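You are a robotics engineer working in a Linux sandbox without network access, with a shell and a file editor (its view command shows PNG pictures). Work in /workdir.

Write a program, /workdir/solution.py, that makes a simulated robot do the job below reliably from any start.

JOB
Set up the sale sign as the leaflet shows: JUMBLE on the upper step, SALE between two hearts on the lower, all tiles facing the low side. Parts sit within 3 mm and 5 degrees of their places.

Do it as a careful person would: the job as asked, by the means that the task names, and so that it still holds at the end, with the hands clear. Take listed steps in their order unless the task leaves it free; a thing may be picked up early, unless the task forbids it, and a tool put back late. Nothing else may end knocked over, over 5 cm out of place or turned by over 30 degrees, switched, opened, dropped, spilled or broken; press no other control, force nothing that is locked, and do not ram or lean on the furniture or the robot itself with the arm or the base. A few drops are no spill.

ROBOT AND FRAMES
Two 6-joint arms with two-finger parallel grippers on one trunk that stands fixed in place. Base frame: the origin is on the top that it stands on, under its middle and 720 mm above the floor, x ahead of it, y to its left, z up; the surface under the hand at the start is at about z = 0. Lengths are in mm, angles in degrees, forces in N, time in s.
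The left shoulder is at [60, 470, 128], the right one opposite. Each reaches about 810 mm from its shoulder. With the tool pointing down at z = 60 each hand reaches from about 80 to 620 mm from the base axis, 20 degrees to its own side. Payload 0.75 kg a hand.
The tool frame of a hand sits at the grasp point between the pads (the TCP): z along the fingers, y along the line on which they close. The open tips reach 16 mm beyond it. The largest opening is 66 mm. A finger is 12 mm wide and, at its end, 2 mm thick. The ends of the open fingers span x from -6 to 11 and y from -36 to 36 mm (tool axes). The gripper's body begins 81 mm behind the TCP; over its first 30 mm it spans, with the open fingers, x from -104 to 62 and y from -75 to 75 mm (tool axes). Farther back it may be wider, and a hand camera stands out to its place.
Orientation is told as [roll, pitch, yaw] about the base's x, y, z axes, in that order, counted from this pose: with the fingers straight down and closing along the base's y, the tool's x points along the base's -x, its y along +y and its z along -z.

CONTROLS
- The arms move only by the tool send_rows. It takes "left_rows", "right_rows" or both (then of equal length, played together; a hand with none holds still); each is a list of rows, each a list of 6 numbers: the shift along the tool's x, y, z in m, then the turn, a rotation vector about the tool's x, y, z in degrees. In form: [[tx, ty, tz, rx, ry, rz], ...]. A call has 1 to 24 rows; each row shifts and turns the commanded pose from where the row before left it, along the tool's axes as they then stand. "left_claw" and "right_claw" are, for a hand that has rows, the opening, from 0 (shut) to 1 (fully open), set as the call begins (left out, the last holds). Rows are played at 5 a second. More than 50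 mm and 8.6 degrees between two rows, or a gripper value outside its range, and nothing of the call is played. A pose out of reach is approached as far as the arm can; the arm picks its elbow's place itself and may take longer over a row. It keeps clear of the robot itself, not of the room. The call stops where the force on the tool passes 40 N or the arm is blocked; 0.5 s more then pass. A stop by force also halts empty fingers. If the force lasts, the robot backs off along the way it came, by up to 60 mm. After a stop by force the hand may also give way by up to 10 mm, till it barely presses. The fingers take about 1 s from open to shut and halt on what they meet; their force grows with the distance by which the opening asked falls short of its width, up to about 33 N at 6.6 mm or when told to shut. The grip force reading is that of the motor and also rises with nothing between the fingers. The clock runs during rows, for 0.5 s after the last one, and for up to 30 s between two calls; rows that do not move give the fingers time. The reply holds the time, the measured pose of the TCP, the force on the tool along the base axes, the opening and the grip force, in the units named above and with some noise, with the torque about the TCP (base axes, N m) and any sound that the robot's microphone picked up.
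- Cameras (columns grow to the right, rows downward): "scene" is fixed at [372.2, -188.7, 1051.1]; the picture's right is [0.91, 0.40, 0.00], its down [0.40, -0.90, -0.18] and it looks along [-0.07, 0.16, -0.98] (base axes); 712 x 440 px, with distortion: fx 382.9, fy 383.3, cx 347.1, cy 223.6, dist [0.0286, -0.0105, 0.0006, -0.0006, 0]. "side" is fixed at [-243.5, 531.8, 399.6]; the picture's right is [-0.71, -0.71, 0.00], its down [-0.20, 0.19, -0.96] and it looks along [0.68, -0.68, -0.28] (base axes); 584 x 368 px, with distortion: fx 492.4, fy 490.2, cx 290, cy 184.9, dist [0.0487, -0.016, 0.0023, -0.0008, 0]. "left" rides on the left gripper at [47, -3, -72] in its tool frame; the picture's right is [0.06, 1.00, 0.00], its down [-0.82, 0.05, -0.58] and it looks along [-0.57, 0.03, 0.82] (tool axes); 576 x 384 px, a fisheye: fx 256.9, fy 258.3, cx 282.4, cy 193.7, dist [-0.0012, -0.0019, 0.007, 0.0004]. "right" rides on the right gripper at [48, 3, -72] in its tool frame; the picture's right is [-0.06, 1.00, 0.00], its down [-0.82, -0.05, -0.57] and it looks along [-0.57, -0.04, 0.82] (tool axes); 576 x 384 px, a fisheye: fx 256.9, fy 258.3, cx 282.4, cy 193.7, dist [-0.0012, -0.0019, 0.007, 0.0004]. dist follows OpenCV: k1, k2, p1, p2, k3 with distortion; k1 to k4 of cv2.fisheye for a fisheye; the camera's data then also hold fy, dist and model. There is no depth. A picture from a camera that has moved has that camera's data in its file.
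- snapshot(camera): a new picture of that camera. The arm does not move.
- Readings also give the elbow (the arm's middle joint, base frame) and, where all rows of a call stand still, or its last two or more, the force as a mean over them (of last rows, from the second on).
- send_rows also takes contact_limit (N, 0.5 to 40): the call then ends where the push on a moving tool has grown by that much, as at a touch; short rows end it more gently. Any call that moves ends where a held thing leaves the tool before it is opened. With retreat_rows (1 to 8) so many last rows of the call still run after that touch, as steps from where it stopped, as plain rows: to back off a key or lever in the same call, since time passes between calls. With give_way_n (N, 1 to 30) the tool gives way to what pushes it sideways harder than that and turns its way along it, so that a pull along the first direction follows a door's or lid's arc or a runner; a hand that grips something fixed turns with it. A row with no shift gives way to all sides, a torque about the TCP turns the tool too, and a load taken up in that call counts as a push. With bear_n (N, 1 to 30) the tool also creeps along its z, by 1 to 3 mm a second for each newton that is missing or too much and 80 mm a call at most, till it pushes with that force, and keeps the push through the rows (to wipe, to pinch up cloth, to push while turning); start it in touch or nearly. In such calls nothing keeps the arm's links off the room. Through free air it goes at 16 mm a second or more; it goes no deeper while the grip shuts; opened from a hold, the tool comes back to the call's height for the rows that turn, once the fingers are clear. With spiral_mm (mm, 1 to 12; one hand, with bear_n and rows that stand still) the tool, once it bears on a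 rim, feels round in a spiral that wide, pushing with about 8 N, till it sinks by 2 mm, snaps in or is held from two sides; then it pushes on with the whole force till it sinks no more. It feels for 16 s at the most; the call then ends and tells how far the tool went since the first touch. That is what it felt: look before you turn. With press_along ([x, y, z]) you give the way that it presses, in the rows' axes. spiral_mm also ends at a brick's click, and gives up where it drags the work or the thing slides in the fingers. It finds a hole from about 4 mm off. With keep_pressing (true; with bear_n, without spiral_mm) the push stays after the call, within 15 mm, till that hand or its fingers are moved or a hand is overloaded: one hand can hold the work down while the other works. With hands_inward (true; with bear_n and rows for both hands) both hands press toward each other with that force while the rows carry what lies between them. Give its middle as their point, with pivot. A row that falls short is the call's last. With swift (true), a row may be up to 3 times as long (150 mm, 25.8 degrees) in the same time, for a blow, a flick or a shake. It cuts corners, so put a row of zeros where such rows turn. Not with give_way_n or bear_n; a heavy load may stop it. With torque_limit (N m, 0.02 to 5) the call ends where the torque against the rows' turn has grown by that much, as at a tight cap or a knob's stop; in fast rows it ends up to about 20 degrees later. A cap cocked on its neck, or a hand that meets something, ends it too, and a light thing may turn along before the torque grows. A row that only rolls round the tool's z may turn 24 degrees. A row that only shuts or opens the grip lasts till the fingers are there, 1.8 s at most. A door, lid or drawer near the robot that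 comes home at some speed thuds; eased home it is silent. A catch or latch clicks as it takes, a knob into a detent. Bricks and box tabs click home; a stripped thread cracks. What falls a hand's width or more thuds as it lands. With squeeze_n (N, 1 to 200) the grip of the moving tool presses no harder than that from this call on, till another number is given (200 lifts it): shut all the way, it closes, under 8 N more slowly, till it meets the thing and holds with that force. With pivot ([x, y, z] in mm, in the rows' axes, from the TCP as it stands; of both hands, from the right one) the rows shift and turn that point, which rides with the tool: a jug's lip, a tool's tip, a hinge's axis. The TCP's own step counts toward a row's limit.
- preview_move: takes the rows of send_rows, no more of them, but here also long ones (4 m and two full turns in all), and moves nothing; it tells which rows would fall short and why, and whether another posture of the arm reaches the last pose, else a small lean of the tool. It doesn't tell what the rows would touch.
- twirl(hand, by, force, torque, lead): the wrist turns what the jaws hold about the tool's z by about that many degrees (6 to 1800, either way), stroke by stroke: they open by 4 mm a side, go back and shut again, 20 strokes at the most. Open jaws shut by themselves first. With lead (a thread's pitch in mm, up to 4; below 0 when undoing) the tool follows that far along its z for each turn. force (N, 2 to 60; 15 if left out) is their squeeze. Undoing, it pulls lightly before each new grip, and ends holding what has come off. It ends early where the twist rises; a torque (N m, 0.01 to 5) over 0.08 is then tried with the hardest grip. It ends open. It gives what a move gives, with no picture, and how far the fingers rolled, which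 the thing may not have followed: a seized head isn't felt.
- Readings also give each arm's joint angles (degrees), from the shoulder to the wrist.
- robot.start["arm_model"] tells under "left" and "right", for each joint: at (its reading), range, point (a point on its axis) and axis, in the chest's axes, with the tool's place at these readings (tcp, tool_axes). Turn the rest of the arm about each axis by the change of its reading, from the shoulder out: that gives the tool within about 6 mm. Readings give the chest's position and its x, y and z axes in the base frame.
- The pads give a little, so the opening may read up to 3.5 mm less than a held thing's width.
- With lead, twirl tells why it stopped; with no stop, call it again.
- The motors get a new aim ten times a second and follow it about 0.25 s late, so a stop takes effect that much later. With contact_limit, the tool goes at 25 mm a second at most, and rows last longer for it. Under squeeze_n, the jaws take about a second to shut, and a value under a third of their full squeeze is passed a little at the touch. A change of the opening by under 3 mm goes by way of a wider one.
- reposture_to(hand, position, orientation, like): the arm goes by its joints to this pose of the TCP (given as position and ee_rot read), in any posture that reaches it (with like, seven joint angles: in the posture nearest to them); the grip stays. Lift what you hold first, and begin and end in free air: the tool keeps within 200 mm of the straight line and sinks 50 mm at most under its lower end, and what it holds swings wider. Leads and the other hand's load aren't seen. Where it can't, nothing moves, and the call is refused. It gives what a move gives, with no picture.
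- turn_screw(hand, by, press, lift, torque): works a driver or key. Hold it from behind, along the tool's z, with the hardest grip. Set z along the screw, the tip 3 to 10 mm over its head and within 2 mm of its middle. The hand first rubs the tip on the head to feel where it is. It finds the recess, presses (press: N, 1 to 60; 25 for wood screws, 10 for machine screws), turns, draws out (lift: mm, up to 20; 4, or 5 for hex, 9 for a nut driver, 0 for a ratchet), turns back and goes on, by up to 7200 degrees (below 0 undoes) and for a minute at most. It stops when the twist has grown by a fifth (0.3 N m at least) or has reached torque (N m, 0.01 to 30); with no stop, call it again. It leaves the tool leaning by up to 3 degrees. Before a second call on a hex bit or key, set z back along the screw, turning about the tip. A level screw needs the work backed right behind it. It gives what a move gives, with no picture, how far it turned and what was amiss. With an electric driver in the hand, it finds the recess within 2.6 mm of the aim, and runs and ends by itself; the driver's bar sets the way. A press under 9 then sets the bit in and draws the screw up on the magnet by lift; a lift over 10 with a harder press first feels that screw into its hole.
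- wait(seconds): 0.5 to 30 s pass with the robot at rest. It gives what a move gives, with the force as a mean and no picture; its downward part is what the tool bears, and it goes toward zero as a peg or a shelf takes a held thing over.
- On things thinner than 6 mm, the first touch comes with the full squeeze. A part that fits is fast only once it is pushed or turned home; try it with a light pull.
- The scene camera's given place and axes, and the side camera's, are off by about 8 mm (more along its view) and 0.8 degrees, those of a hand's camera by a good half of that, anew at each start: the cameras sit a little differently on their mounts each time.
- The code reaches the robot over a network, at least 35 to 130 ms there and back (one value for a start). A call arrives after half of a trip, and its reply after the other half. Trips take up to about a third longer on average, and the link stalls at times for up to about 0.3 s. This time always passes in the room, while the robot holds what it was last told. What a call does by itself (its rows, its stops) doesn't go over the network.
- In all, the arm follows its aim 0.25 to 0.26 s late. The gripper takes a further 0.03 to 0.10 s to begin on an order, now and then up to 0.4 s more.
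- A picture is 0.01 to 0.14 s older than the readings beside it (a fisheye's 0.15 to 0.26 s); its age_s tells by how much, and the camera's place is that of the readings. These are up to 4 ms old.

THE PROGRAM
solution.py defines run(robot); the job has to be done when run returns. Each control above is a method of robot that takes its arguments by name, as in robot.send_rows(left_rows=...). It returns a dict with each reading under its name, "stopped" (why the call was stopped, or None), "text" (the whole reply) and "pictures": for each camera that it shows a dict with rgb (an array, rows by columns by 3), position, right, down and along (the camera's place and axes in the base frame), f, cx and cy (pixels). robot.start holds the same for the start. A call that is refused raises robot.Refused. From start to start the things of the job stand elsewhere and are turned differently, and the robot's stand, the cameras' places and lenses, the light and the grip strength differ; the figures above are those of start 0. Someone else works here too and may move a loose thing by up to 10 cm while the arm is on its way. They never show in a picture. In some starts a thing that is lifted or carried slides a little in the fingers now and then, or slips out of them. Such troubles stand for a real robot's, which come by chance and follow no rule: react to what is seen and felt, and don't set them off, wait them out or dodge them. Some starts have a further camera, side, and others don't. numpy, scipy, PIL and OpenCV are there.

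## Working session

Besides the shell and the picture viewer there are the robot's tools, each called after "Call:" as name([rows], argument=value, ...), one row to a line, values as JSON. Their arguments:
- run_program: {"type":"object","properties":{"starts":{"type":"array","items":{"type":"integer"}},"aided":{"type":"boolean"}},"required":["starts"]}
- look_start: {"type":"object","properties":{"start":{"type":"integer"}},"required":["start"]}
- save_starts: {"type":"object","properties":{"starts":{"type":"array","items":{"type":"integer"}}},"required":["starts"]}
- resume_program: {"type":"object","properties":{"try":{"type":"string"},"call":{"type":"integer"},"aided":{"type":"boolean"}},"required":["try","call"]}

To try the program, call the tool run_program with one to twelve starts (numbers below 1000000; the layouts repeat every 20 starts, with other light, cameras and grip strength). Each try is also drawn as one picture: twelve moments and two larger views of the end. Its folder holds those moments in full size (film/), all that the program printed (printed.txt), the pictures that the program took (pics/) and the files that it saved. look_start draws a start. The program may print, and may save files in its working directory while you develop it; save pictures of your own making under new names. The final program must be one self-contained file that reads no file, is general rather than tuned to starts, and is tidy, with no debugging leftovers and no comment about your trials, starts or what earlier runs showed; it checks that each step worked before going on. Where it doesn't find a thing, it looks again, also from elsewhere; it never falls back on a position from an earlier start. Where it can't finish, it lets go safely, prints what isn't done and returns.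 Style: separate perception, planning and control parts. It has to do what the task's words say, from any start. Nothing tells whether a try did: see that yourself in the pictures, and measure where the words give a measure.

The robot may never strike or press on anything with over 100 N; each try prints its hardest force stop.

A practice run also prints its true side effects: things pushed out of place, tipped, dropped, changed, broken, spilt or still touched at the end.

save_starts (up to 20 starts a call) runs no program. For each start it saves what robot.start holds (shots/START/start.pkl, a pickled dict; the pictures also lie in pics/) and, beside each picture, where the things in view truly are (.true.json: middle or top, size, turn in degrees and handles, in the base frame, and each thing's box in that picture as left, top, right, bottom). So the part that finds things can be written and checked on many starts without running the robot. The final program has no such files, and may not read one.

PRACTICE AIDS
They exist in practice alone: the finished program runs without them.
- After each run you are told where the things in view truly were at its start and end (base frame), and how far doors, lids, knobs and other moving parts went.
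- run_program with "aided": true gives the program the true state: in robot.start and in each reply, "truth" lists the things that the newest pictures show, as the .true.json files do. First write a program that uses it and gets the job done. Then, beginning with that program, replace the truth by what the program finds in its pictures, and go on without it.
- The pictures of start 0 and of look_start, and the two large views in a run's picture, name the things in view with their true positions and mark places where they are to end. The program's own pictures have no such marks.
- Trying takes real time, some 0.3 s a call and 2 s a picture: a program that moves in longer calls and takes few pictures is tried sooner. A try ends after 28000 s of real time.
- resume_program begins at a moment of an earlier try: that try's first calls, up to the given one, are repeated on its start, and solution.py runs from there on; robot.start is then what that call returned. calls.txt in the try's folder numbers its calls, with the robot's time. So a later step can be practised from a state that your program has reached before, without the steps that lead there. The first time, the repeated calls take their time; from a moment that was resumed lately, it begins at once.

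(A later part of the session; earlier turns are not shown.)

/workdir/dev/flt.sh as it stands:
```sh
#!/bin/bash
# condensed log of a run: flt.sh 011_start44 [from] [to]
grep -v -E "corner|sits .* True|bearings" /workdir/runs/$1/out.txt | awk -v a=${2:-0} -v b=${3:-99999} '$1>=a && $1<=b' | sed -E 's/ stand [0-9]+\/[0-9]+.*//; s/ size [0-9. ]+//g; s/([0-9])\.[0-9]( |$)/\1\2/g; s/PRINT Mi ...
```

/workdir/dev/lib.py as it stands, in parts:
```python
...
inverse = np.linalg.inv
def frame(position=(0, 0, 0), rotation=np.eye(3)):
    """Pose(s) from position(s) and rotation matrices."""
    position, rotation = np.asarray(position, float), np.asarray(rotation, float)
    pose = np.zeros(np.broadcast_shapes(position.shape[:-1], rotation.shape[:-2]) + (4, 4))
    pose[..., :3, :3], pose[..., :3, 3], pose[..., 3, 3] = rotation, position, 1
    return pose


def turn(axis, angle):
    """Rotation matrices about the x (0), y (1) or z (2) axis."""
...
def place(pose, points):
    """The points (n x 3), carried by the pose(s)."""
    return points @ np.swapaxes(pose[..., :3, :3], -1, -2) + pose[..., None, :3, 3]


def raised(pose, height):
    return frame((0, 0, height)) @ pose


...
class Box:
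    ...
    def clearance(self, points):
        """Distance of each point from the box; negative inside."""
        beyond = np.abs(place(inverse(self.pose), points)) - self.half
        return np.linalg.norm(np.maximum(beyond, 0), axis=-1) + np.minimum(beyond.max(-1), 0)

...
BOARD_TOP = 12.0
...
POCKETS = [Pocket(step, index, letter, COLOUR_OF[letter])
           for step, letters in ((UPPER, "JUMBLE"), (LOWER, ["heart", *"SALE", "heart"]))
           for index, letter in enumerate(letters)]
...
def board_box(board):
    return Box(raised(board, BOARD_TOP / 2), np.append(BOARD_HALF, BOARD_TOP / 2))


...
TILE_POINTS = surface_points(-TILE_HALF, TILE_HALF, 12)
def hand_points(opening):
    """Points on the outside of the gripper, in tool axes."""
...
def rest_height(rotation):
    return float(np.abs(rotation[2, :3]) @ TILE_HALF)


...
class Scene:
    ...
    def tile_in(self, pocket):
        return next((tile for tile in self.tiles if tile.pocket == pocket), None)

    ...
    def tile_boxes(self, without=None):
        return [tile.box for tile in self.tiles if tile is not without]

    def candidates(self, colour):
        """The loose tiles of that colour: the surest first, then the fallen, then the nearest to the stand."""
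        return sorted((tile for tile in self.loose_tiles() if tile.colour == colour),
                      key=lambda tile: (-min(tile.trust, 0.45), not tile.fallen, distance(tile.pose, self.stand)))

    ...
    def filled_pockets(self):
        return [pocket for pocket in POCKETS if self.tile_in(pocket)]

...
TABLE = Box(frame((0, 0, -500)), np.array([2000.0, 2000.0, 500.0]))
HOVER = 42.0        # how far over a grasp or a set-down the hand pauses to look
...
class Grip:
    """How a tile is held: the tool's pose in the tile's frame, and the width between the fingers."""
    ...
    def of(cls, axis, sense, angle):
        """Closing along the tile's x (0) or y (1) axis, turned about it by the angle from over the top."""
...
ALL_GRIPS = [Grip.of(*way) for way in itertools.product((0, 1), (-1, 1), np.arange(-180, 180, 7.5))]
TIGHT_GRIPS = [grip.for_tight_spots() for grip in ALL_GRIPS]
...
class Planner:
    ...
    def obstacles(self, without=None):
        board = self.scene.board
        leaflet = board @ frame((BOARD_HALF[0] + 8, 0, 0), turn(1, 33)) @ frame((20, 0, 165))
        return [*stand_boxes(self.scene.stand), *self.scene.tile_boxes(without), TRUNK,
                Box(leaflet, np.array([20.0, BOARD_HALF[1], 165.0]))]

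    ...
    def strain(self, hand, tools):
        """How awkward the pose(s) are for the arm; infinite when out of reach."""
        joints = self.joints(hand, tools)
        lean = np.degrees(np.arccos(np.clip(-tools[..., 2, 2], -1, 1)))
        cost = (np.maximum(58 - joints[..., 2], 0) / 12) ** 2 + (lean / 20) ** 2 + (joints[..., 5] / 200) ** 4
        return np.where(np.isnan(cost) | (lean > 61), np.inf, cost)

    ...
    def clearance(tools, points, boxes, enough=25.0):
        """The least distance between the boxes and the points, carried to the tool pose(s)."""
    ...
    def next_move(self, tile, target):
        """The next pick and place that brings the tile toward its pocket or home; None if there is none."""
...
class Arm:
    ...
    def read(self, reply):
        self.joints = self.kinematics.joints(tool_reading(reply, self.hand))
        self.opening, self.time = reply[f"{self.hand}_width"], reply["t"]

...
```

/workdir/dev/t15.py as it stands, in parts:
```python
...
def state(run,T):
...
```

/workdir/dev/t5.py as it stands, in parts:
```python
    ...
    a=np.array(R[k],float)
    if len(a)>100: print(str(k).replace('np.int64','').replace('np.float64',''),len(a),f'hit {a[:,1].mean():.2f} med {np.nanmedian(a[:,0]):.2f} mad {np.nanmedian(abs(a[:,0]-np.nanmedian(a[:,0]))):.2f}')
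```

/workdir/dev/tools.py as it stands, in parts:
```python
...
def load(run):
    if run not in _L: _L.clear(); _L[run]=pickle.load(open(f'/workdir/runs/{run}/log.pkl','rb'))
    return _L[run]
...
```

```bash
cd /workdir && dev/flt.sh 011_start49 0 200; cat runs/011_start49/printed.txt | head; ls runs/011_start49; head -c 1500 runs/013_start120/calls.txt; grep -h -o -i -E "(slid|slip|left the tool|moved)[^.]{0,80}" runs/01[023]*/calls.txt | sort | uniq -c | sort -rn | head
```

```text
   68 take left red True w42/40 moved -1 0 -1 at 517 64 43 off 0 -0 0
   72 FAULT drop red at 399 12 154
   75 : (injected) it left the tool
   78 search red [370.83   4.14 151.21]
  108   add red 441 20 21 up -1 -0 0 q1.00 face 7 top 7
  108   stray red 4 spot 452 23 9 truth 446 19 21
  108   add purple 431 98 21 up -1 0 0 q0.94 face 0 top 0
  108   lacking []
  125 take left red True w42/40 moved 0 -1 0 at 439 21 20 off -0 -2 0
  140 set_down 254 -50 21
  171 take right red True w42/40 moved -1 0 0 at 255 -50 22 off -0 -0 0
  171 : no clear way for the right hand
  175  while clearing the hands: no clear way for the right hand
      x3
  198 search red [254  -55.81  25.94]
Mishap: (injected) it left the tool
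Mishap: no clear way for the right hand
Mishap while clearing the hands: no clear way for the right hand
Mishap while clearing the hands: no clear way for the right hand
Mishap while clearing the hands: no clear way for the right hand
Mishap while clearing the hands: no clear way for the right hand
Mishap: no clear way for the right hand
Mishap while clearing the hands: no clear way for the right hand
Mishap while clearing the hands: no clear way for the right hand
Mishap while clearing the hands: no clear way for the right hand
calls.txt
film
film.png
log.pkl
out.txt
pics
printed.txt
solution.py
1 1.3 s wait
2 1.4 s snapshot
3 3.3 s wait
4 3.4 s snapshot
5 4.8 s wait
6 4.9 s snapshot
7 8.9 s send_rows
8 10.8 s send_rows
9 11.9 s wait
10 12.0 s snapshot
11 16.4 s send_rows
12 17.4 s wait
13 17.5 s snapshot
14 20.0 s send_rows
15 21.1 s wait
16 21.1 s snapshot
17 25.8 s send_rows
18 29.2 s send_rows
19 30.3 s wait
20 30.3 s snapshot
21 33.0 s send_rows
22 34.1 s wait
23 34.2 s snapshot
24 37.8 s send_rows
25 38.9 s wait
26 38.9 s snapshot
27 42.8 s send_rows
28 43.9 s wait
29 44.0 s snapshot
30 53.0 s send_rows
31 54.0 s send_rows
32 55.1 s wait
33 55.1 s snapshot
34 56.2 s send_rows
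35 57.6 s send_rows
36 58.8 s send_rows
37 60.0 s send_rows
38 62.0 s send_rows
39 64.7 s send_rows
40 65.9 s send_rows
41 67.0 s wait
42 67.0 s snapshot
43 68.1 s send_rows
44 69.3 s send_rows
45 71.1 s send_rows
46 72.5 s send_rows
47 73.6 s send_rows
48 75.0 s send_rows
49 79.8 s send_rows
50 83.8 s send_rows
51 84.7 s send_rows
52 85.8 s wait
53 85.9 s snapshot
54 87.6 s send_rows
55 88.8 s send_rows
56 90.0 s send_rows
57 91.1 s send_rows
58 92.6 s send_rows
59 93.7 s wait
60 93.7 s snapshot
61 94.9 s send_rows
62 95.9 s wait
63 96.0 s snapshot
64 97.3 s send_rows
65 99.1 s send_rows
66 100.7 s send_rows
67 102.5 s send_rows
68 103.9 s send_rows
69 104.9 s wait
70 105.0 s snapshot
71 109.8 s send_rows
72 110.7 s send_rows
73 111.8 s wait
74 111.9 s snapshot
75 113.6 s send_rows
76 114.8 s send_rows
77 115.9 s send_rows
78 117.7 s send_rows
79 121.3 s send_rows
80 122.3 s wait
81 122.4
```

```bash
cd /workdir && dev/flt.sh 014_start142; echo -----; dev/flt.sh 014_start143
```

```text
   59 take left red True w42/40 moved 4 0 -5 at 527 56 43 off -2 -0 0
   75 set_down 258 -15 42
   90 take right red True w18/16 moved -0 -0 0 at 259 -13 40 off 0 0 0
  108 FAULT purple believed at 273 -32 not 270 55
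  120 take right orange True w18/16 moved -0 0 0 at 395 -468 42 off -1 0 0
  154 take right yellow True w18/16 moved 0 1 -0 at 348 -368 39 off 0 0 0
  187 take left green True w18/16 moved 0 -0 -0 at 482 142 41 off -0 -1 -0
  200 : the tile did not get down to the board
  209  while clearing the hands: the tile doesn't show in the fingers
  216   add purple 274 53 41 up -0 -0 1 q0.98 face 0 top 0
  216  while clearing the hands: the place for the tile is no longer free
  234 set_down 259 164 42
  234 FAULT green believed at 274 180 not 257 165
  243 : the green tile doesn't show where it was
  246 search green [274.74 180.86  42.  ]
  268   add green 257 165 42 up 0 0 1 q1.00 face 4 top 2
  268   stray green 4 spot 279 164 9 truth 256 168 42
  298   add green 257 165 42 up 0 0 1 q1.00 face 3 top 3
  298   stray green 4 spot 266 175 9 truth 256 168 42
  298   lacking []
  309 : the green tile doesn't show where it was
  325 take left green True w18/16 moved -0 -0 -0 at 256 166 40 off 0 -0 0
  328 FAULT drop green at 259 110 138
  331 : (injected) it left the tool
  333 search green [261.86  91.06 139.86]
  369   add green 135 159 8 up 1 -0 -0 q1.00 face 7 top 0
  369   stray green 4 spot 133 159 9 truth 134 161 9
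  369   lacking []
  392 take right green True w42/41 moved 1 0 -0 at 134 159 9 off -0 1 -0
  394 : the right arm was stopped: stopped in row 7 (right hand): the held thing left the tool; the commanded pose is now the measured one
  396 search green [138.33 162  117 ]
  438   add green 73 113 20 up 0 -1 -0 q1.00 face 3 top 1
  438   stray green 4 spot 66 104 9 truth 73 116 21
  438   lacking []
  455 take left green True w18/16 moved 0 2 3 at 75 114 18 off 4 0 0
  469 set_down 259 164 33
  486 take left green True w18/16 moved -0 0 0 at 258 164 32 off -0 0 0
  504 set_down 258 -135 42
  523 take right green True w18/16 moved 0 0 0 at 257 -136 41 off 0 -0 0
  555 take right blue True w18/16 moved 0 0 -0 at 270 -380 42 off -0 1 -0
  590 take left purple True w18/16 moved -0 -0 1 at 441 54 42 off -0 1 -0
  608 set_down 258 -15 42
  627 take right purple True w18/16 moved -0 1 0 at 259 -14 41 off -1 -1 -0
  659 take left white True w18/16 moved -0 -0 1 at 396 142 42 off 0 0 -0
  672 FAULT drop white at 256 -28 131
  675 : (injected) it left the tool
  678 search white [256.78 -20.89 132.59]
  705   stray white 4 spot 240 -183 9 truth 310 145 42.0| 284 -18 21
  705   add white 285 -21 19 up -1 0 -0 q0.93 face 2 top 2
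  705   lacking []
  728 take left white True w18/16 moved -0 0 0 at 311 142 42 off -0 1 -0
  746 set_down 258 -105 42
  764 take right white True w18/16 moved -0 0 1 at 255 -105 40 off -3 -1 0
  812 take left teal True w18/16 moved 0 -0 -0 at 356 55 41 off 1 2 0
  827 set_down 339 44 42
  844 take right teal True w18/16 moved -0 -0 -0 at 337 45 42 off -1 -0 -0
  871 read_face pink 2 4
  885 take right pink True w18/16 moved -0 0 -1 at 481 -468 40 off -4 3 -0
  932 take right blue True w18/16 moved -0 -0 0 at 525 -381 41 off -4 2 -0
  976 take right purple True w18/16 moved 0 0 1 at 273 53 41 off -1 -1 -0
 1014 take right white True w42/41 moved 1 -0 -0 at 284 -20 19 off -0 -2 0
 1032 set_down 258 -15 21
 1051 take right white True w42/41 moved 1 0 0 at 260 -13 19 off 0 -0 0
 1073 set_down 258 -15 42
 1088 take right white True w18/16 moved 0 0 0 at 258 -14 39 off 0 0 0
-----
   58 take left red True w42/41 moved -1 -0 -0 at 525 111 43 off -0 -0 -0
   72 set_down 258 40 42
   87 take right red True w18/16 moved -1 -0 -0 at 258 41 41 off -0 0 0
   98 FAULT drop red at 388 8 143
  101 : (injected) it left the tool
  116  while clearing the hands: the tile did not get down to the board
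  136 set_down 479 -137 42
  142 : the red tile doesn't show where it was
  144 search red [ 477.81 -137.43   42.  ]
  162   add red 453 -122 33 up 0 -1 -0 q1.00 face 1 top 0
  162   stray red 4 spot 475 -125 9 truth 451 -126 33
  162   lacking []
  169 read_face red 2 1
  187 take right red True w18/16 moved 0 -0 -0 at 452 -122 33 off -2 1 -0
  207 set_down 479 -137 42
  217 take right red True w18/16 moved -0 -0 0 at 480 -137 42 off -0 0 0
  250 take right orange True w18/16 moved 0 0 0 at 405 -395 41 off -1 -0 -0
  283 take right yellow True w18/16 moved -0 -0 0 at 359 -325 42 off -1 0 -0
  301 FAULT stand believed at 297 -109 not 369 -108
  315 take left green True w18/16 moved -0 -1 -0 at 498 202 43 off -0 1 -0
  323 : the place for the tile is no longer free
  325 seek_stand
  338   stand 358 -109
  358 set_down 258 -49 42
  375 take right green True w18/16 moved -0 0 0 at 257 -48 42 off 2 -0 0
  404 take right blue True w18/16 moved 0 0 1 at 273 -326 41 off -0 -0 -0
  436 take left purple True w18/16 moved -0 -0 -1 at 440 110 43 off 1 1 -0
  454 set_down 258 -49 42
  470 take right purple True w18/16 moved -0 -0 0 at 257 -49 42 off 0 -0 0
  500 take left white True w18/16 moved -0 -0 -0 at 394 197 43 off 1 -0 -0
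  509 FAULT drop white at 374 115 188
  512 : (injected) it left the tool
  514 search white [365.56  94.44 189.61]
  522   stray white 2 spot 531 8 9 truth 310 195 42.0| 433 208 21
  539   stray white 2 spot 557 -47 9 truth 310 195 42.0| 433 208 21
  575   stray white 4 spot 325 65 9 truth 310 195 42.0| 433 208 21
  575   add white 432 212 18 up -1 0 -0 q0.90 face 2 top 2
  575   lacking []
  590 take left white True w18/16 moved -0 0 1 at 308 197 42 off 1 1 0
  607 set_down 258 -49 42
  625 take right white True w18/16 moved -0 0 0 at 257 -48 42 off 0 0 0
  626 FAULT drop white at 259 -45 90
  629 : (injected) it left the tool
  631 search white [260  -46.49 102.35]
  667   stray white 4 spot 258 -48 9 truth 259 -47 42.0| 433 208 21
  667   add white 259 -45 40 up -0 0 1 q0.99 face 0 top 0
  698   stray white 4 spot 252 -271 9 truth 259 -47 42.0| 433 208 21
  741   stray white 4 spot 244 1 9 truth 259 -47 42.0| 433 208 21
  770   stray white 4 spot 544 -208 9 truth 259 -47 42.0| 433 208 21
  793   stray white 2 spot 564 -40 9 truth 259 -47 42.0| 433 208 21
  821   stray white 4 spot 239 -418 9 truth 259 -47 42.0| 433 208 21
  857   stray white 4 spot 243 8 9 truth 259 -47 42.0| 433 208 21
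  857   add white 432 211 19 up -1 -0 -0 q0.96 face 1 top 1
  857   add teal 367 99 33 up 0 -1 0 q0.79 face 0 top 0
  857   lacking []
  871 read_face white 2 2
  882 take right white True w18/16 moved -0 0 0 at 259 -45 42 off 0 0 0
  913 take right pink True w18/16 moved -0 -0 -0 at 471 -413 42 off -0 -0 0
  942 read_face blue 2 4
  942 FAULT blue believed at 500 -412 not 529 -325
  949   add blue 528 -325 43 up -0 0 1 q0.82 face 0 top 0
  949 : the blue tile doesn't show where it was
  958 read_face blue 2 2
  970 take right blue True w18/16 moved -0 0 -0 at 528 -324 42 off 0 1 0
 1001 take right purple True w18/16 moved -0 0 -0 at 269 109 41 off 0 1 -0
 1039 take left white True w42/40 moved -1 -1 0 at 431 212 21 off -0 -0 -0
 1060 set_down 259 -139 42
 1079 take right white True w18/16 moved 0 0 0 at 258 -138 41 off 1 -0 -0
```

```bash
cd /workdir && cat src/37_tiles.py
```

```text
# ======================================================================================
# Perception: the tiles
# ======================================================================================

# How a tile can rest: on its foot, on its narrow side, on its back.
ALL_RESTS = UPRIGHT, ON_SIDE, FLAT = np.eye(3), turn(0, 90), turn(1, 90)
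LYING = (ON_SIDE, ON_SIDE.T, FLAT, FLAT.T)

# Colours as a share of the board's: the range on faces that look up, then on those that look sideways.
PAINTS = {
    "red": (((0.95, 0.33, 0.36), (1.05, 0.75, 0.85)), ((0.55, 0.14, 0.13), (0.55, 0.27, 0.27))),
    "orange": (((1.1, 0.6, 0.3), (1.15, 0.85, 0.7)), ((0.8, 0.41, 0.17), (0.8, 0.46, 0.25))),
    "yellow": (((1.12, 0.97, 0.35), (1.15, 1.05, 0.72)), ((0.75, 0.58, 0.18), (0.75, 0.63, 0.3))),
    "green": (((0.35, 0.75, 0.55), (0.7, 0.9, 0.85)), ((0.16, 0.35, 0.19), (0.26, 0.38, 0.28))),
    "blue": (((0.25, 0.48, 0.96), (0.7, 0.8, 1.1)), ((0.16, 0.3, 0.63), (0.36, 0.42, 0.6))),
    "purple": (((0.57, 0.43, 1.03), (0.85, 0.8, 1.12)), ((0.36, 0.24, 0.55), (0.42, 0.33, 0.5))),
    "teal": (((0.2, 0.8, 0.93), (0.6, 0.87, 1.0)), ((0.13, 0.42, 0.44), (0.29, 0.42, 0.4))),
    "pink": (((1.16, 0.78, 1.0), (1.16, 0.92, 1.1)), ((0.66, 0.36, 0.4), (0.66, 0.42, 0.5))),
    "white": (((1.05, 1.05, 1.05), (1.35, 1.42, 1.6)), ((0.6, 0.58, 0.57), (0.95, 0.97, 1.03))),
    "grey": (((0.65, 0.7, 0.81), (0.8, 0.85, 0.97)), ((0.42, 0.42, 0.45), (0.56, 0.59, 0.66))),
    "brown": (((0.55, 0.38, 0.3), (0.85, 0.8, 0.88)), ((0.33, 0.21, 0.15), (0.4, 0.3, 0.26))),
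    "board": (((0.65, 0.62, 0.58), (1.08, 1.08, 1.08)), ((0.55, 0.52, 0.47), (1.05, 1.05, 1.05))),
    "wood": (((0.75, 0.55, 0.35), (1.1, 0.92, 0.7)), ((0.4, 0.27, 0.15), (0.85, 0.68, 0.45))),
}
BACKGROUNDS = ("board", "wood")


@dataclass
class Sighting:
    """A tile as one picture shows it; its pose may be off by half a turn about any of its axes."""
    pose: np.ndarray
    quality: float
    precision: float
    colour_costs: dict
    face: float     # > 0: the face is on the pose's -x side; < 0: on its +x side
    top: float      # > 0: the glyph's head points along the pose's z

    @property
    def colour(self):
        return min(self.colour_costs, key=self.colour_costs.get)


def rest_height(rotation):
    return float(np.abs(rotation[2, :3]) @ TILE_HALF)


def laid_level(pose):
    """The pose that a tile takes on the board when it is let go near this one."""
    axis = np.abs(pose[2, :3]).argmax()
    upward = pose[:3, axis] * np.sign(pose[2, axis])
    return frame((*pose[:2, 3], BOARD_TOP + TILE_HALF[axis]), righting(upward) @ pose[:3, :3])


def is_askew(pose):
    """Whether a tile at that pose does anything but rest level on the board."""
    return not is_near(pose, laid_level(pose), 4, 7)


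def resting(pose):
    """The way in which a tile at that pose rests."""
    return (FLAT, ON_SIDE, UPRIGHT)[np.abs(pose[2, :3]).argmax()]


def tile_edges():
    """The edges of a tile, and for each point the outward normals of the two faces that meet there."""
    lines, faces = [], []
    for axis, one, other in itertools.product(range(3), (-1, 1), (-1, 1)):
        normals = np.eye(3)[[(axis + 1) % 3, (axis + 2) % 3]] * [[one], [other]]
        middle, run = normals.sum(0) * TILE_HALF, np.eye(3)[axis] * TILE_HALF
        count = int(4 + TILE_HALF[axis] / 3)
        lines.append((middle - run, middle + run, -normals.sum(0), False, count))
        faces += [normals] * count
    return Edges.along(lines), np.array(faces)


TILE_EDGES, TILE_EDGE_FACES = tile_edges()
ROUNDING = 1.1      # radius of a tile's edges


def rounded_edges(pose):
    """Where the edges of a tile at that pose (camera axes) seem to be, and how squarely their faces show."""
    sight = inverse(pose)[:3, 3] - TILE_EDGES.points
    facing = (TILE_EDGE_FACES * unit(sight)[:, None]).sum(-1)
    outward = -TILE_EDGES.inward
    grazed = unit(np.cross(sight, TILE_EDGES.tangents))
    grazed *= np.sign((grazed * outward).sum(1, keepdims=True))
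    bulge = np.where(facing.min(1, keepdims=True) > 0, unit(outward), grazed)
    return replace(TILE_EDGES, points=TILE_EDGES.points + ROUNDING * (bulge - outward)), facing


def tile_outline(picture, pose):
    """The outline of a tile at that pose (camera axes), and the creases between faces that both show well."""
    edges, facing = rounded_edges(pose)
    pixels_per_mm = picture.focal[0] / np.linalg.norm(pose[:3, 3])
    breadth = facing * 2 * (np.abs(TILE_EDGE_FACES[:, ::-1]) @ TILE_HALF) * pixels_per_mm
    return edges.only((facing.prod(1) < 0) | (breadth.min(1) > 3))


def tile_edges_in_view(picture, pose, boxes):
    edges = tile_outline(picture, pose)
    return edges.only(picture.shows(place(picture.pose @ pose, edges.points), boxes, 1.0))


def fit_tile(picture, pose, spread, boxes, slack=2.5):
    """Fits a tile near that pose (world); spread is its uncertainty along and about the world's axes."""
    back = inverse(picture.pose)
    reach = float(np.clip(slack * picture.focal[0] / distance(pose, picture.pose), 2.5, 14))
    prior = np.diag(np.square(spread)) if np.ndim(spread) == 1 else spread
    fit = fit_edges(picture, back @ pose, lambda guess: tile_edges_in_view(picture, guess, boxes),
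                    back @ frame(pose[:3, 3]), prior, (reach, max(reach / 2, 2.5), 2, 2))
    return replace(fit, pose=picture.pose @ fit.pose)


def face_points(axis, side, along_one, along_other):
    """A grid on a tile's face; the two ranges are shares of the half sizes along the following axes."""
    grid = np.stack(np.meshgrid(side, np.linspace(*along_one), np.linspace(*along_other)), -1).reshape(-1, 3)
    return np.roll(grid, axis, axis=1) * TILE_HALF


def tint(rgb):
    red, green, blue = np.moveaxis(np.asarray(rgb) + 0.04, -1, 0)
    most = np.maximum(red, np.maximum(green, blue))
    return np.stack([(red - green) / most, ((red + green) / 2 - blue) / most, 0.3 * np.log(most)], -1)


def paint_cost(tints, name, looks_up):
    """How ill the tint(s) suit a paint."""
    start, end = tint(PAINTS[name][0 if looks_up else 1])
    along = np.clip((tints - start) @ (end - start) / ((end - start) @ (end - start)), 0, 1)
    gap = (tints - start - along[..., None] * (end - start)) * [1, 1, 1 if looks_up else 0.5]
    return np.log1p((gap * gap).sum(-1) / 0.06 ** 2)


def colour_costs(picture, pose, white, boxes):
    """How ill each paint suits the faces in view."""
    eye = place(inverse(pose), picture.eye[None])[0]
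    costs, total = dict.fromkeys(PAINTS, 0.0), 1e-6
    for axis in range(3):
        facing = (abs(eye[axis]) - TILE_HALF[axis]) / np.linalg.norm(eye)
        points = face_points(axis, np.sign(eye[axis]), (-0.7, 0.7, 6), (-0.7, 0.7, 8))
        if axis == 0:
            points = np.vstack([face_points(0, np.sign(eye[0]), (-0.82, 0.82, 2), (-0.7, 0.7, 8)),
                                face_points(0, np.sign(eye[0]), (-0.7, 0.7, 10), (-0.65, 0.65, 2))])
        points = place(pose, points)
        points = points[picture.shows(points, boxes, 1.0)]
        if facing < 0.12 or len(points) < 12:
            continue
        seen = tint(np.median(sample(picture.rgb, picture.pixels(points)), 0) / white)
        for name in PAINTS:
            costs[name] += min(facing, 0.5) * paint_cost(seen, name, abs(pose[2, axis]) > 0.7)
        total += min(facing, 0.5)
    return {name: cost / total for name, cost in costs.items()} if total > 0.1 else None


def read_glyph(picture, pose, boxes):
    """Evidence for which broad side is the face and, if the face is in view, for which end is the top."""
    eye = place(inverse(pose), picture.eye[None])[0]
    side, reach = np.sign(eye[0]), np.linalg.norm(eye)
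    breadth = (abs(eye[0]) - TILE_HALF[0]) / reach * picture.focal[0] / reach * 50
    if breadth < 9:
        return 0.0, 0.0

    def ink(low, high):
        points = place(pose, face_points(0, side, (-0.62, 0.62, 14), (low, high, 10)))
        seen = picture.shows(points, boxes, 1.5)
        if seen.mean() < 0.7:
            return np.nan
        rgb = sample(picture.rgb, picture.pixels(points[seen]))
        plane = np.c_[points[seen] - points.mean(0), np.ones(seen.sum())]
        unevenness = rgb - plane @ np.linalg.lstsq(plane, rgb, rcond=1e-6)[0]
        return np.sqrt((unevenness ** 2).sum(1).mean() + 0.1) / (np.linalg.norm(rgb.mean(0)) + 25)

    middle = ink(-0.35, 0.35)
    if np.isnan(middle):
        return 0.0, 0.0
    head, foot = np.nan_to_num([ink(0.42, 0.8), ink(-0.8, -0.42)], nan=0.35 * middle)    # the foot is blank
    weight = min(breadth / 20, 2.0)
    written = float(np.clip(np.log(middle / 0.075) / 0.6, -1, 1))
    top = float(np.clip(np.log(head / foot), -1, 1)) if written > 0.5 else 0.0
    return -side * written * weight, top * weight


def board_white(picture, board, boxes):
    """The board's colour in this picture."""
    grid = np.stack(np.meshgrid(np.linspace(-1, 1, 30), np.linspace(-1, 1, 60), 1), -1).reshape(-1, 3)
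    points = place(board, grid * [*(BOARD_HALF - 10), BOARD_TOP])
    points = points[picture.shows(points, boxes, 4) & (np.linalg.norm(points - picture.eye, axis=1) < 450)]
    return np.median(sample(picture.rgb, picture.pixels(points)), 0) if len(points) > 30 else np.full(3, 190.0)


def tile_proposals(picture, centre, radius, rest, allowed, scale=1.5):
    """Poses at which the outline of a resting tile's upper face shows, the clearest first."""
    half = np.abs(rest) @ TILE_HALF
    size = int((radius + 40) / scale)
    steps = np.arange(-size, size + 1) * scale
    cells = np.stack(np.meshgrid(steps + centre[0], steps + centre[1], BOARD_TOP + 2 * half[2]), -1)[:, :, 0]
    pixels = picture.pixels(cells.reshape(-1, 3)).reshape(len(steps), len(steps), 2)
    view = blurred(sample(blurred(picture.rgb, 0.6), pixels), 0.7)
    clear = cv2.erode(sample(picture.clear, pixels), np.ones((3, 3)))
    across, along = int(round(half[0] / scale)), int(round(half[1] / scale))
    best, best_yaw = np.zeros(clear.shape, np.float32), np.zeros(clear.shape)
    for yaw in np.arange(0, 180, 7.5):
        warp = cv2.getRotationMatrix2D((size, size), yaw, 1)
        turned, usable = (cv2.warpAffine(image, warp, clear.shape) for image in (view, clear))
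        response = 0
        for axis, offset, kernel in ((1, across, (1, 2 * along - 3)), (0, along, (2 * across - 3, 1))):
            rise = cv2.blur(cv2.Sobel(turned, -1, axis, 1 - axis, ksize=1) * usable[..., None], kernel)
            rise = cv2.sqrt(cv2.transform(rise * rise, np.ones((1, 3), np.float32)))
            rise = rise / (rise + 14)
            response = response + (np.roll(rise, offset, axis) + np.roll(rise, -offset, axis)) / 4
        response = cv2.warpAffine(response, warp, clear.shape, flags=cv2.WARP_INVERSE_MAP | cv2.INTER_LINEAR)
        best_yaw[response > best] = yaw
        best = np.maximum(best, response)
    peaks = (best >= cv2.dilate(best, np.ones((7, 7)))) & (best > 0.25) & (clear > 0.5)
    peaks &= np.linalg.norm(cells[..., :2] - centre[:2], axis=-1) < radius
    order = np.argsort(-best[peaks])
    middles, yaws = cells[peaks][order], best_yaw[peaks][order]
    return [frame(middle - [0, 0, half[2]], turn(2, yaw) @ rest)
            for middle, yaw, good in zip(middles, yaws, allowed(middles)) if good]


def sight_tile(picture, pose, white, boxes, colour=None):
    """Fits a tile near the pose and reads its colour and glyph; None if there is no tile.

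    A tile whose colour is known may look duller than a new one has to, as in the hand's shadow.
    """
    fit = fit_tile(picture, pose, (3, 3, 2, 3, 3, 3) if is_askew(pose) else (8, 8, 2, 0.4, 0.4, 12), boxes)
    whole = len(tile_edges_in_view(picture, inverse(picture.pose) @ fit.pose, ()).points)
    if fit.tried < 30 or fit.tried < 0.6 * whole or fit.share < 0.55:
        return None
    costs = colour_costs(picture, fit.pose, white, boxes)
    if costs is None:
        return None
    paints = {name: cost for name, cost in costs.items() if name not in BACKGROUNDS}
    misfit, background = min(paints.values()), min(costs[name] for name in BACKGROUNDS)
    if colour:
        if paints[colour] > min(misfit, background) + (1.5 if fit.share > 0.7 else 0.6):
            return None
    elif misfit > 2.8 or misfit > background + (-0.8 if misfit > 1.8 else 0.6 if fit.share > 0.8 else 0.1):
        return None
    daylight = np.clip((distance(fit.pose, picture.pose) - 130) / 80, 0.1, 1)
    paints = {name: cost * daylight for name, cost in paints.items()}
    precision = 1 / np.trace(fit.covariance[:2, :2])
    quality = fit.share * min(1.0, fit.tried / 50)
    return Sighting(fit.pose, quality, precision, paints, *read_glyph(picture, fit.pose, boxes))


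def find_tiles(picture, centre, radius, board, fixed, rests):
    """The tiles that rest within the radius of a point; `fixed` are the boxes of the stand and its tiles."""
    white = board_white(picture, board, fixed)

    def allowed(points):
        on_board = (np.abs(place(inverse(board), points)[:, :2]) < BOARD_HALF + 5).all(1)
        free = np.all([box.clearance(points * [1, 1, 0] + [0, 0, 20]) > 6 for box in fixed], 0)
        return on_board & free & picture.shows(points, fixed)

    def behind(pose, others):
        return any(Box(other.pose, TILE_HALF).hides(picture.eye, raised(pose, rest_height(pose) - 3)[None, :3, 3], 1)[0]
                   or distance(pose, other.pose) < 17 for other in others)

    candidates = []
    for rest in rests:
        sure = []
        for pose in tile_proposals(picture, centre, radius, rest, allowed)[:int(12 + radius / 5)]:
            if not behind(pose, sure):
                sighting = sight_tile(picture, pose, white, [*fixed, *(Box(other.pose, TILE_HALF) for other in sure)])
                if sighting:
                    candidates.append(sighting)
                    if sighting.quality > 0.85:
                        sure.append(sighting)
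    found = []
    for sighting in sorted(candidates, key=lambda candidate: -candidate.quality):
        if not behind(sighting.pose, found):
            found.append(sighting)
    for sighting in found:
        others = [Box(other.pose, TILE_HALF) for other in found if other is not sighting]
        sighting.face, sighting.top = read_glyph(picture, sighting.pose, [*fixed, *others])
    return found
```

```bash
cd /workdir/dev && nproc && cat > t25.py <<'E'
# coverage: for which fallen poses is there a move? (whole chain till the pocket)
from t15 import *
from multiprocessing import Pool
import copy
CASES=[('012_start100',230),('012_start100',480),('012_start103',120),('012_start103',400),('012_start111',330),('012_start114',560)]
ST=[state(r,T)[1] for r,T in CASES]
def one(seed):
    rng=np.random.default_rng(seed); j=copy.deepcopy(ST[seed%len(ST)]); sc=j.scene; P=Planner(sc,{h:a.calibration for h,a in j.arms.items()})
    target=next(p for p in POCKETS if not sc.tile_in(p)); tile=sc.candidates(target.colour)[0]
    while True:
        rest=[FLAT,FLAT.T,FLAT,FLAT.T,ON_SIDE,ON_SIDE.T,UPRIGHT,turn(0,180)][rng.integers(8)]
        if rng.random()<.5: xy=place(sc.stand,np.array([[rng.uniform(-130,150),rng.uniform(-230,230),0]]))[0,:2]
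        else: xy=place(sc.board,np.array([[rng.uniform(-175,175),rng.uniform(-365,365),0]]))[0,:2]
        pose=frame((*xy,BOARD_TOP+rest_height(rest)),turn(2,rng.uniform(0,360))@rest)
        if P.clearance(pose,TILE_POINTS,P.obstacles(tile))>0.3: break
    tile.pose=pose; tile.fallen=True; t0=time.time(); n=0; ok=False; kinds=[]
    for n in range(7):
        m=P.next_move(tile,target)
        if m is None: break
        kinds.append(type(m).__name__[0])
        if m.goal is None: ok=True; break
        tile.pose=m.goal
    loc=inverse(sc.stand)@pose
    return ok,n,loc,sc.stand[:2,3],time.time()-t0,seed,''.join(kinds)
if __name__=='__main__':
    R=Pool(int(sys.argv[2])).map(one,range(int(sys.argv[1])),1); pickle.dump(R,open('cov.pkl','wb'))
    print('ok',np.mean([r[0] for r in R]),'moves',np.bincount([r[1] for r in R if r[0]]),'time',np.mean([r[4] for r in R]),max(r[4] for r in R))
    im=np.full((500,900,3),255,np.uint8); px=lambda p:np.round(np.c_[450-p[:,1],250-p[:,0]]).astype(np.int32)
    cv2.polylines(im,[px(np.array([[-47,-154],[-47,154],[47,154],[47,-154]]))],True,(0,0,0))
    for ok,n,loc,st,t,seed,k in R:
        cv2.polylines(im,[cv2.convexHull(px(place(loc,TILE_POINTS)))],True,((200,230,200) if 'N' not in k else (255,150,0)) if ok else (0,0,255),1)
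        if not ok: print(seed,n,loc[:3,3],loc[2,:3],st,k)
    cv2.imwrite('/workdir/m1.png',im)
E
time OMP_NUM_THREADS=1 python t25.py 240 $(nproc)
```

```text
2
ok 0.8583333333333333 moves [ 14  84 108] time 0.7310322294632594 2.3891398906707764
0 0 [ 67.61 167.06  33.  ] [ 0. -1.  0.] [ 320.56 -112.53] 
7 0 [ 126.47 -201.39   42.  ] [ 0.  0. -1.] [ 320.61 -112.2 ] 
18 0 [80.68 55.63 21.  ] [1. 0. 0.] [ 320.56 -112.53] 
23 0 [-104.11 -280.17   21.  ] [-1.  0.  0.] [ 322.61 -112.33] 
24 0 [ 160.73 -302.48   21.  ] [-1.  0.  0.] [ 320.56 -112.53] 
42 0 [110.41  90.79  21.  ] [-1.  0.  0.] [ 320.56 -112.53] 
56 0 [144.62 103.32  21.  ] [-1.  0.  0.] [ 369.86 -108.12] 
61 0 [ 90.04 151.91  21.  ] [1. 0. 0.] [ 320.61 -112.2 ] 
65 0 [ -18.04 -196.14   21.  ] [1. 0. 0.] [ 322.61 -112.33] 
68 0 [90.88 89.97 21.  ] [1. 0. 0.] [ 369.86 -108.12] 
72 0 [ -65.19 -177.45   42.  ] [ 0.  0. -1.] [ 320.56 -112.53] 
74 0 [ 91.96 121.33  21.  ] [1. 0. 0.] [ 369.86 -108.12] 
78 0 [ 36.72 245.66  33.  ] [ 0. -1.  0.] [ 320.56 -112.53] 
81 0 [125.37  50.81  21.  ] [-1.  0.  0.] [ 369.8  -107.71] 
88 0 [ 95.82 137.33  33.  ] [0. 1. 0.] [ 373.54 -166.7 ] 
90 0 [ 65.96 164.28  21.  ] [-1.  0.  0.] [ 320.56 -112.53] 
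94 0 [ 96.3 171.7  21. ] [-1.  0.  0.] [ 373.54 -166.7 ] 
98 0 [-120.13 -154.19   21.  ] [-1.  0.  0.] [ 369.86 -108.12] 
101 0 [89.75 41.99 21.  ] [-1.  0.  0.] [ 322.61 -112.33] 
104 0 [ -70.04 -275.27   33.  ] [ 0. -1.  0.] [ 369.86 -108.12] 
122 0 [  30.9  -185.46   42.  ] [ 0.  0. -1.] [ 369.86 -108.12] 
140 0 [ 101.97 -204.28   33.  ] [ 0. -1.  0.] [ 369.86 -108.12] 
142 0 [ 51.39 211.92  21.  ] [-1.  0.  0.] [ 373.54 -166.7 ] 
147 0 [76.69 33.89 21.  ] [-1.  0.  0.] [ 369.8  -107.71] 
148 0 [113.37 123.9   21.  ] [-1.  0.  0.] [ 373.54 -166.7 ] 
151 0 [68.63 87.17 33.  ] [ 0. -1.  0.] [ 320.61 -112.2 ] 
183 0 [ 155.2  -103.41   42.  ] [ 0.  0. -1.] [ 369.8  -107.71] 
196 0 [ 73.61 196.11  21.  ] [-1.  0.  0.] [ 373.54 -166.7 ] 
199 0 [-118.59 -267.92   21.  ] [1. 0. 0.] [ 320.61 -112.2 ] 
200 0 [ -62.36 -209.68   33.  ] [ 0. -1.  0.] [ 369.86 -108.12] 
212 0 [148.6   61.99  33.  ] [0. 1. 0.] [ 369.86 -108.12] 
217 0 [110.99 113.42  33.  ] [ 0. -1.  0.] [ 320.61 -112.2 ] 
218 0 [134.8   97.93  33.  ] [0. 1. 0.] [ 369.86 -108.12] 
236 0 [127.54 107.88  33.  ] [0. 1. 0.] [ 369.86 -108.12] 
real	1m28.874s
user	2m55.079s
sys	0m0.258s
```

View /workdir/m1.png

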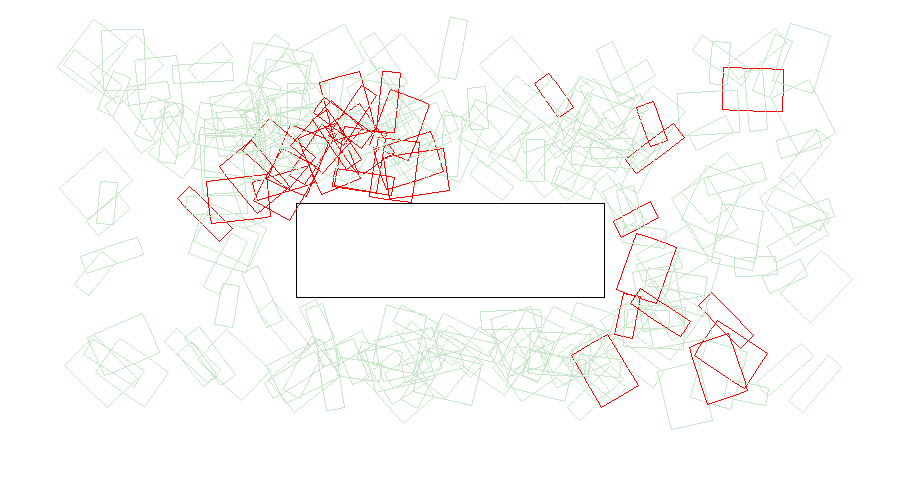

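```bash
cd /workdir/dev && python - <<'E'
import re
s=open('t25.py').read()
s=s.replace("def one(seed):\n","def setup(seed):\n").replace("    tile.pose=pose; tile.fallen=True; t0=time.time()","    tile.pose=pose; tile.fallen=True\n    return j,sc,P,target,tile\ndef one(seed):\n    j,sc,P,target,tile=setup(seed); pose=tile.pose; t0=time.time()")
open('t25.py','w').write(s)
E
cat > t26.py <<'E'
from t25 import *
R=pickle.load(open('cov.pkl','rb'))
for ok,n,loc,st,t,seed,k in R:
    if ok: continue
    j,sc,P,target,tile=setup(seed); boxes=P.obstacles(tile); best=[]
    for grips in (ALL_GRIPS,TIGHT_GRIPS,[Grip.of(2,s,a) for s in(-1,1) for a in np.arange(-180,180,7.5)] if 0 else []):
        out=[]
        for hand in P.calibrations:
            for g in grips:
                tool=tile.pose@g.pose; s=P.strain(hand,np.array([tool,raised(tool,HOVER)])).max()
                if np.isfinite(s):
                    tools=np.array([raised(tool,h) for h in np.linspace(0,HOVER,4)]); bs=[*boxes,TABLE,board_box(sc.board)]
                    cl=[P.clearance(tools,hand_points(g.opening),[b]) for b in bs]; k=int(np.argmin(cl))
                    nm='stand' if k<2 else ['trunk','leaflet','table','board'][k-len(bs)+4] if k>=len(bs)-4 else 'seated' if sc.tile_boxes(tile) and [t for t in sc.tiles if t is not tile][k-2].pocket else 'loose'
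                    out.append((round(cl[k],1),hand[0],int(g.width),nm))
        best.append((len([o for o in out if o[0]>=2]),max(out) if out else None))
    print(seed,tile.pose[:3,3].round(),loc[2,:3].round(),len(sc.filled_pockets()),best[:2])
E
python t26.py | sed 's/np.float64//g'
```

```text
0 [391.  53.  33.] [ 0. -1.  0.] 3 [(0, ((-6.1), 'l', 18, 'loose')), (0, ((-2.4), 'l', 18, 'loose'))]
7 [ 443. -316.   42.] [ 0.  0. -1.] 8 [(3, ((6.2), 'r', 18, 'loose')), (7, ((11.8), 'r', 18, 'seated'))]
18 [402. -58.  21.] [1. 0. 0.] 3 [(0, ((-2.3), 'r', 42, 'seated')), (0, ((-2.3), 'r', 42, 'seated'))]
23 [ 212. -390.   21.] [-1.  0.  0.] 10 [(0, ((-7.2), 'r', 42, 'loose')), (0, ((-5.4), 'r', 42, 'loose'))]
24 [ 476. -418.   21.] [-1.  0.  0.] 3 [(0, ((-4.8), 'r', 42, 'loose')), (0, ((-0.7), 'r', 42, 'loose'))]
42 [433. -24.  21.] [-1.  0.  0.] 3 [(0, ((-8.8), 'r', 42, 'stand')), (0, ((-8.8), 'r', 42, 'stand'))]
56 [513.  -3.  21.] [-1.  0.  0.] 1 [(0, ((-6.3), 'r', 42, 'stand')), (0, ((-6.6), 'r', 42, 'stand'))]
61 [413.  38.  21.] [1. 0. 0.] 8 [(0, ((-2.6), 'l', 42, 'seated')), (0, ((-2.6), 'l', 42, 'seated'))]
65 [ 300. -308.   21.] [1. 0. 0.] 10 [(0, ((-2.8), 'r', 42, 'stand')), (0, ((-0.3), 'r', 42, 'stand'))]
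68 [460. -17.  21.] [1. 0. 0.] 1 [(0, ((-14.2), 'r', 42, 'stand')), (0, ((-13.5), 'r', 42, 'stand'))]
72 [ 252. -289.   42.] [ 0.  0. -1.] 3 [(20, ((19.3), 'r', 42, 'stand')), (19, ((21.2), 'r', 42, 'stand'))]
74 [460.  14.  21.] [1. 0. 0.] 1 [(0, ((-13.7), 'r', 42, 'stand')), (0, ((-13.4), 'r', 42, 'stand'))]
78 [361. 132.  33.] [ 0. -1.  0.] 3 [(0, ((-5.4), 'l', 18, 'loose')), (0, ((-3.1), 'l', 18, 'loose'))]
81 [494. -55.  21.] [-1.  0.  0.] 7 [(0, ((-9.6), 'r', 42, 'stand')), (0, ((-9.1), 'r', 42, 'stand'))]
88 [467. -28.  33.] [0. 1. 0.] 5 [(0, ((-16.2), 'l', 18, 'stand')), (0, ((-15.1), 'l', 18, 'stand'))]
90 [389.  51.  21.] [-1.  0.  0.] 3 [(0, ((-17.5), 'l', 42, 'stand')), (0, ((-15.0), 'l', 42, 'stand'))]
94 [467.   7.  21.] [-1.  0.  0.] 5 [(0, ((-16.7), 'r', 42, 'stand')), (0, ((-16.7), 'r', 42, 'stand'))]
98 [ 252. -264.   21.] [-1.  0.  0.] 1 [(0, ((-2.9), 'r', 42, 'loose')), (0, ((1.3), 'r', 42, 'loose'))]
101 [413. -72.  21.] [-1.  0.  0.] 10 [(0, ((-3.0), 'r', 42, 'stand')), (0, ((-2.5), 'r', 42, 'stand'))]
104 [ 303. -384.   33.] [ 0. -1.  0.] 1 [(0, ((-1.3), 'r', 18, 'loose')), (0, ((1.9), 'r', 18, 'loose'))]
122 [ 403. -293.   42.] [ 0.  0. -1.] 1 [(5, ((4.9), 'r', 18, 'loose')), (9, ((9.7), 'r', 18, 'stand'))]
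140 [ 474. -311.   33.] [ 0. -1.  0.] 1 [(0, ((-7.7), 'r', 18, 'loose')), (0, ((-4.3), 'r', 18, 'loose'))]
142 [421.  46.  21.] [-1.  0.  0.] 5 [(0, ((-0.2), 'l', 42, 'loose')), (0, ((0.0), 'l', 42, 'stand'))]
147 [446. -73.  21.] [-1.  0.  0.] 7 [(0, ((-18.5), 'r', 42, 'stand')), (0, ((-14.1), 'r', 42, 'stand'))]
148 [485. -41.  21.] [-1.  0.  0.] 5 [(0, ((-15.6), 'l', 42, 'stand')), (0, ((-16.6), 'l', 42, 'stand'))]
151 [391. -26.  33.] [ 0. -1.  0.] 8 [(0, ((-13.3), 'l', 18, 'stand')), (0, ((-7.3), 'l', 18, 'stand'))]
183 [ 526. -209.   42.] [ 0.  0. -1.] 7 [(23, (25.0, 'r', 42, 'stand')), (23, (25.0, 'r', 42, 'stand'))]
196 [444.  31.  21.] [-1.  0.  0.] 5 [(0, ((-8.5), 'r', 42, 'seated')), (0, ((-8.5), 'r', 42, 'seated'))]
199 [ 197. -378.   21.] [1. 0. 0.] 8 [(0, ((-0.1), 'r', 42, 'loose')), (0, ((0.0), 'r', 42, 'loose'))]
200 [ 310. -319.   33.] [ 0. -1.  0.] 1 [(0, ((-4.4), 'r', 18, 'loose')), (0, ((-0.8), 'r', 18, 'loose'))]
212 [518. -44.  33.] [0. 1. 0.] 1 [(0, ((-2.0), 'r', 18, 'stand')), (0, ((0.3), 'r', 18, 'stand'))]
217 [434.  -1.  33.] [ 0. -1.  0.] 8 [(0, ((-7.7), 'r', 18, 'seated')), (0, ((-8.5), 'r', 18, 'seated'))]
218 [503.  -9.  33.] [0. 1. 0.] 1 [(0, ((-6.0), 'l', 18, 'stand')), (0, ((-5.6), 'l', 18, 'seated'))]
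236 [496.   1.  33.] [0. 1. 0.] 1 [(0, ((-4.5), 'r', 18, 'seated')), (0, ((-4.0), 'r', 18, 'seated'))]
```

```bash
cd /workdir && cat src/10_geometry.py src/00_head.py; cat dev/rec.py dev/ed.py
```

```text
# ======================================================================================
# Geometry
# ======================================================================================

inverse = np.linalg.inv


def frame(position=(0, 0, 0), rotation=np.eye(3)):
    """Pose(s) from position(s) and rotation matrices."""
    position, rotation = np.asarray(position, float), np.asarray(rotation, float)
    pose = np.zeros(np.broadcast_shapes(position.shape[:-1], rotation.shape[:-2]) + (4, 4))
    pose[..., :3, :3], pose[..., :3, 3], pose[..., 3, 3] = rotation, position, 1
    return pose


def turn(axis, angle):
    """Rotation matrices about the x (0), y (1) or z (2) axis."""
    angle = np.radians(angle)
    i, j = (axis + 1) % 3, (axis + 2) % 3
    matrix = np.zeros(np.shape(angle) + (3, 3))
    matrix[..., axis, axis] = 1
    matrix[..., i, i] = matrix[..., j, j] = np.cos(angle)
    matrix[..., j, i], matrix[..., i, j] = np.sin(angle), -np.sin(angle)
    return matrix


def twist(vector):
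    """Pose(s) from a shift and a rotation vector."""
    vector = np.asarray(vector, float)
    return frame(vector[..., :3], Rotation.from_rotvec(vector[..., 3:], degrees=True).as_matrix())


def untwist(pose):
    rotation = Rotation.from_matrix(pose[..., :3, :3]).as_rotvec(degrees=True)
    return np.concatenate([pose[..., :3, 3], rotation], -1)


def place(pose, points):
    """The points (n x 3), carried by the pose(s)."""
    return points @ np.swapaxes(pose[..., :3, :3], -1, -2) + pose[..., None, :3, 3]


def raised(pose, height):
    return frame((0, 0, height)) @ pose


def unit(vectors):
    return vectors / (np.linalg.norm(vectors, axis=-1, keepdims=True) + 1e-9)


def distance(first, second):
    return float(np.linalg.norm(first[:3, 3] - second[:3, 3]))


def angle_between(first, second):
    return float(np.linalg.norm(untwist(inverse(first) @ second)[3:]))


def is_near(first, second, shift, angle):
    return distance(first, second) < shift and angle_between(first, second) < angle


def heading(vector):
    return float(np.degrees(np.arctan2(vector[1], vector[0])))


def righting(direction):
    """The least rotation that makes a direction, which points upward, vertical."""
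    axis = np.cross(direction, [0, 0, 1])
    return Rotation.from_rotvec(unit(axis) * np.arcsin(np.linalg.norm(axis))).as_matrix()


@dataclass
class Box:
    pose: np.ndarray
    half: np.ndarray

    def clearance(self, points):
        """Distance of each point from the box; negative inside."""
        beyond = np.abs(place(inverse(self.pose), points)) - self.half
        return np.linalg.norm(np.maximum(beyond, 0), axis=-1) + np.minimum(beyond.max(-1), 0)

    def hides(self, eye, points, margin=0.0):
        """Which of the points the box, grown by the margin, hides from the eye."""
        into_box = inverse(self.pose)
        start = place(into_box, eye[None])
        run = place(into_box, points) - start
        run = np.where(np.abs(run) < 1e-9, 1e-9, run)
        near, far = (-self.half - margin - start) / run, (self.half + margin - start) / run
        enter, leave = np.minimum(near, far).max(-1), np.maximum(near, far).min(-1)
        return (enter < leave) & (enter < 1) & (leave > 0)


def hidden_by(boxes, eye, points, margin=0.0):
    return np.any([np.zeros(len(points), bool), *(box.hides(eye, points, margin) for box in boxes)], 0)
"""Sets up the JUMBLE SALE sign: twelve tiles go into the pockets of a stepped stand.

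The arms' readings are off by millimetres and degrees, so every grasp and every insertion is
aimed by the hand camera, which sees tile, fingers and pocket in one picture.

Parts: geometry, things and arm model, perception, planning, control, the job.
Lengths are in mm, angles in degrees; poses are 4 x 4 matrices.
"""
import itertools
from contextlib import contextmanager, suppress
from dataclasses import dataclass, field, replace

import cv2
import numpy as np
from scipy.optimize import least_squares
from scipy.spatial.transform import Rotation
"""dev only: records calls, and prints against the truth"""
import pickle, time, numpy as np
class Rec:
    def __init__(s,robot): s.robot=robot; s.start=robot.start; s.Refused=robot.Refused; s.log=[('start',None,robot.start)]; s.truth=robot.start.get('truth'); s.t=0; s.last=None; s.limit=1200
    def __getattr__(s,n):
        def f(**k):
            r=getattr(s.robot,n)(**k); s.log.append((n,k,r))
            if 't' in r: s.t=r['t']; s.last=r
            if s.t>s.limit: raise TimeoutError('dev time limit')
            if r.get('truth'): s.truth=r['truth']
            return r
        return f
    def mark(s,name,**k): s.log.append(('mark:'+name,k,None))
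    def save(s): pickle.dump(s.log,open('log.pkl','wb'))
def sub(f,a,b):
    f='/workdir/'+f; s=open(f).read(); assert s.count(a)==1,(f,a,s.count(a)); open(f,'w').write(s.replace(a,b))
def between(f,a,b,new):
    f='/workdir/'+f; s=open(f).read(); assert s.count(a)==1,(f,a,s.count(a)); i=s.index(a); j=s.index(b,i+len(a)) if b else len(s); open(f,'w').write(s[:i]+new+s[j:])
```

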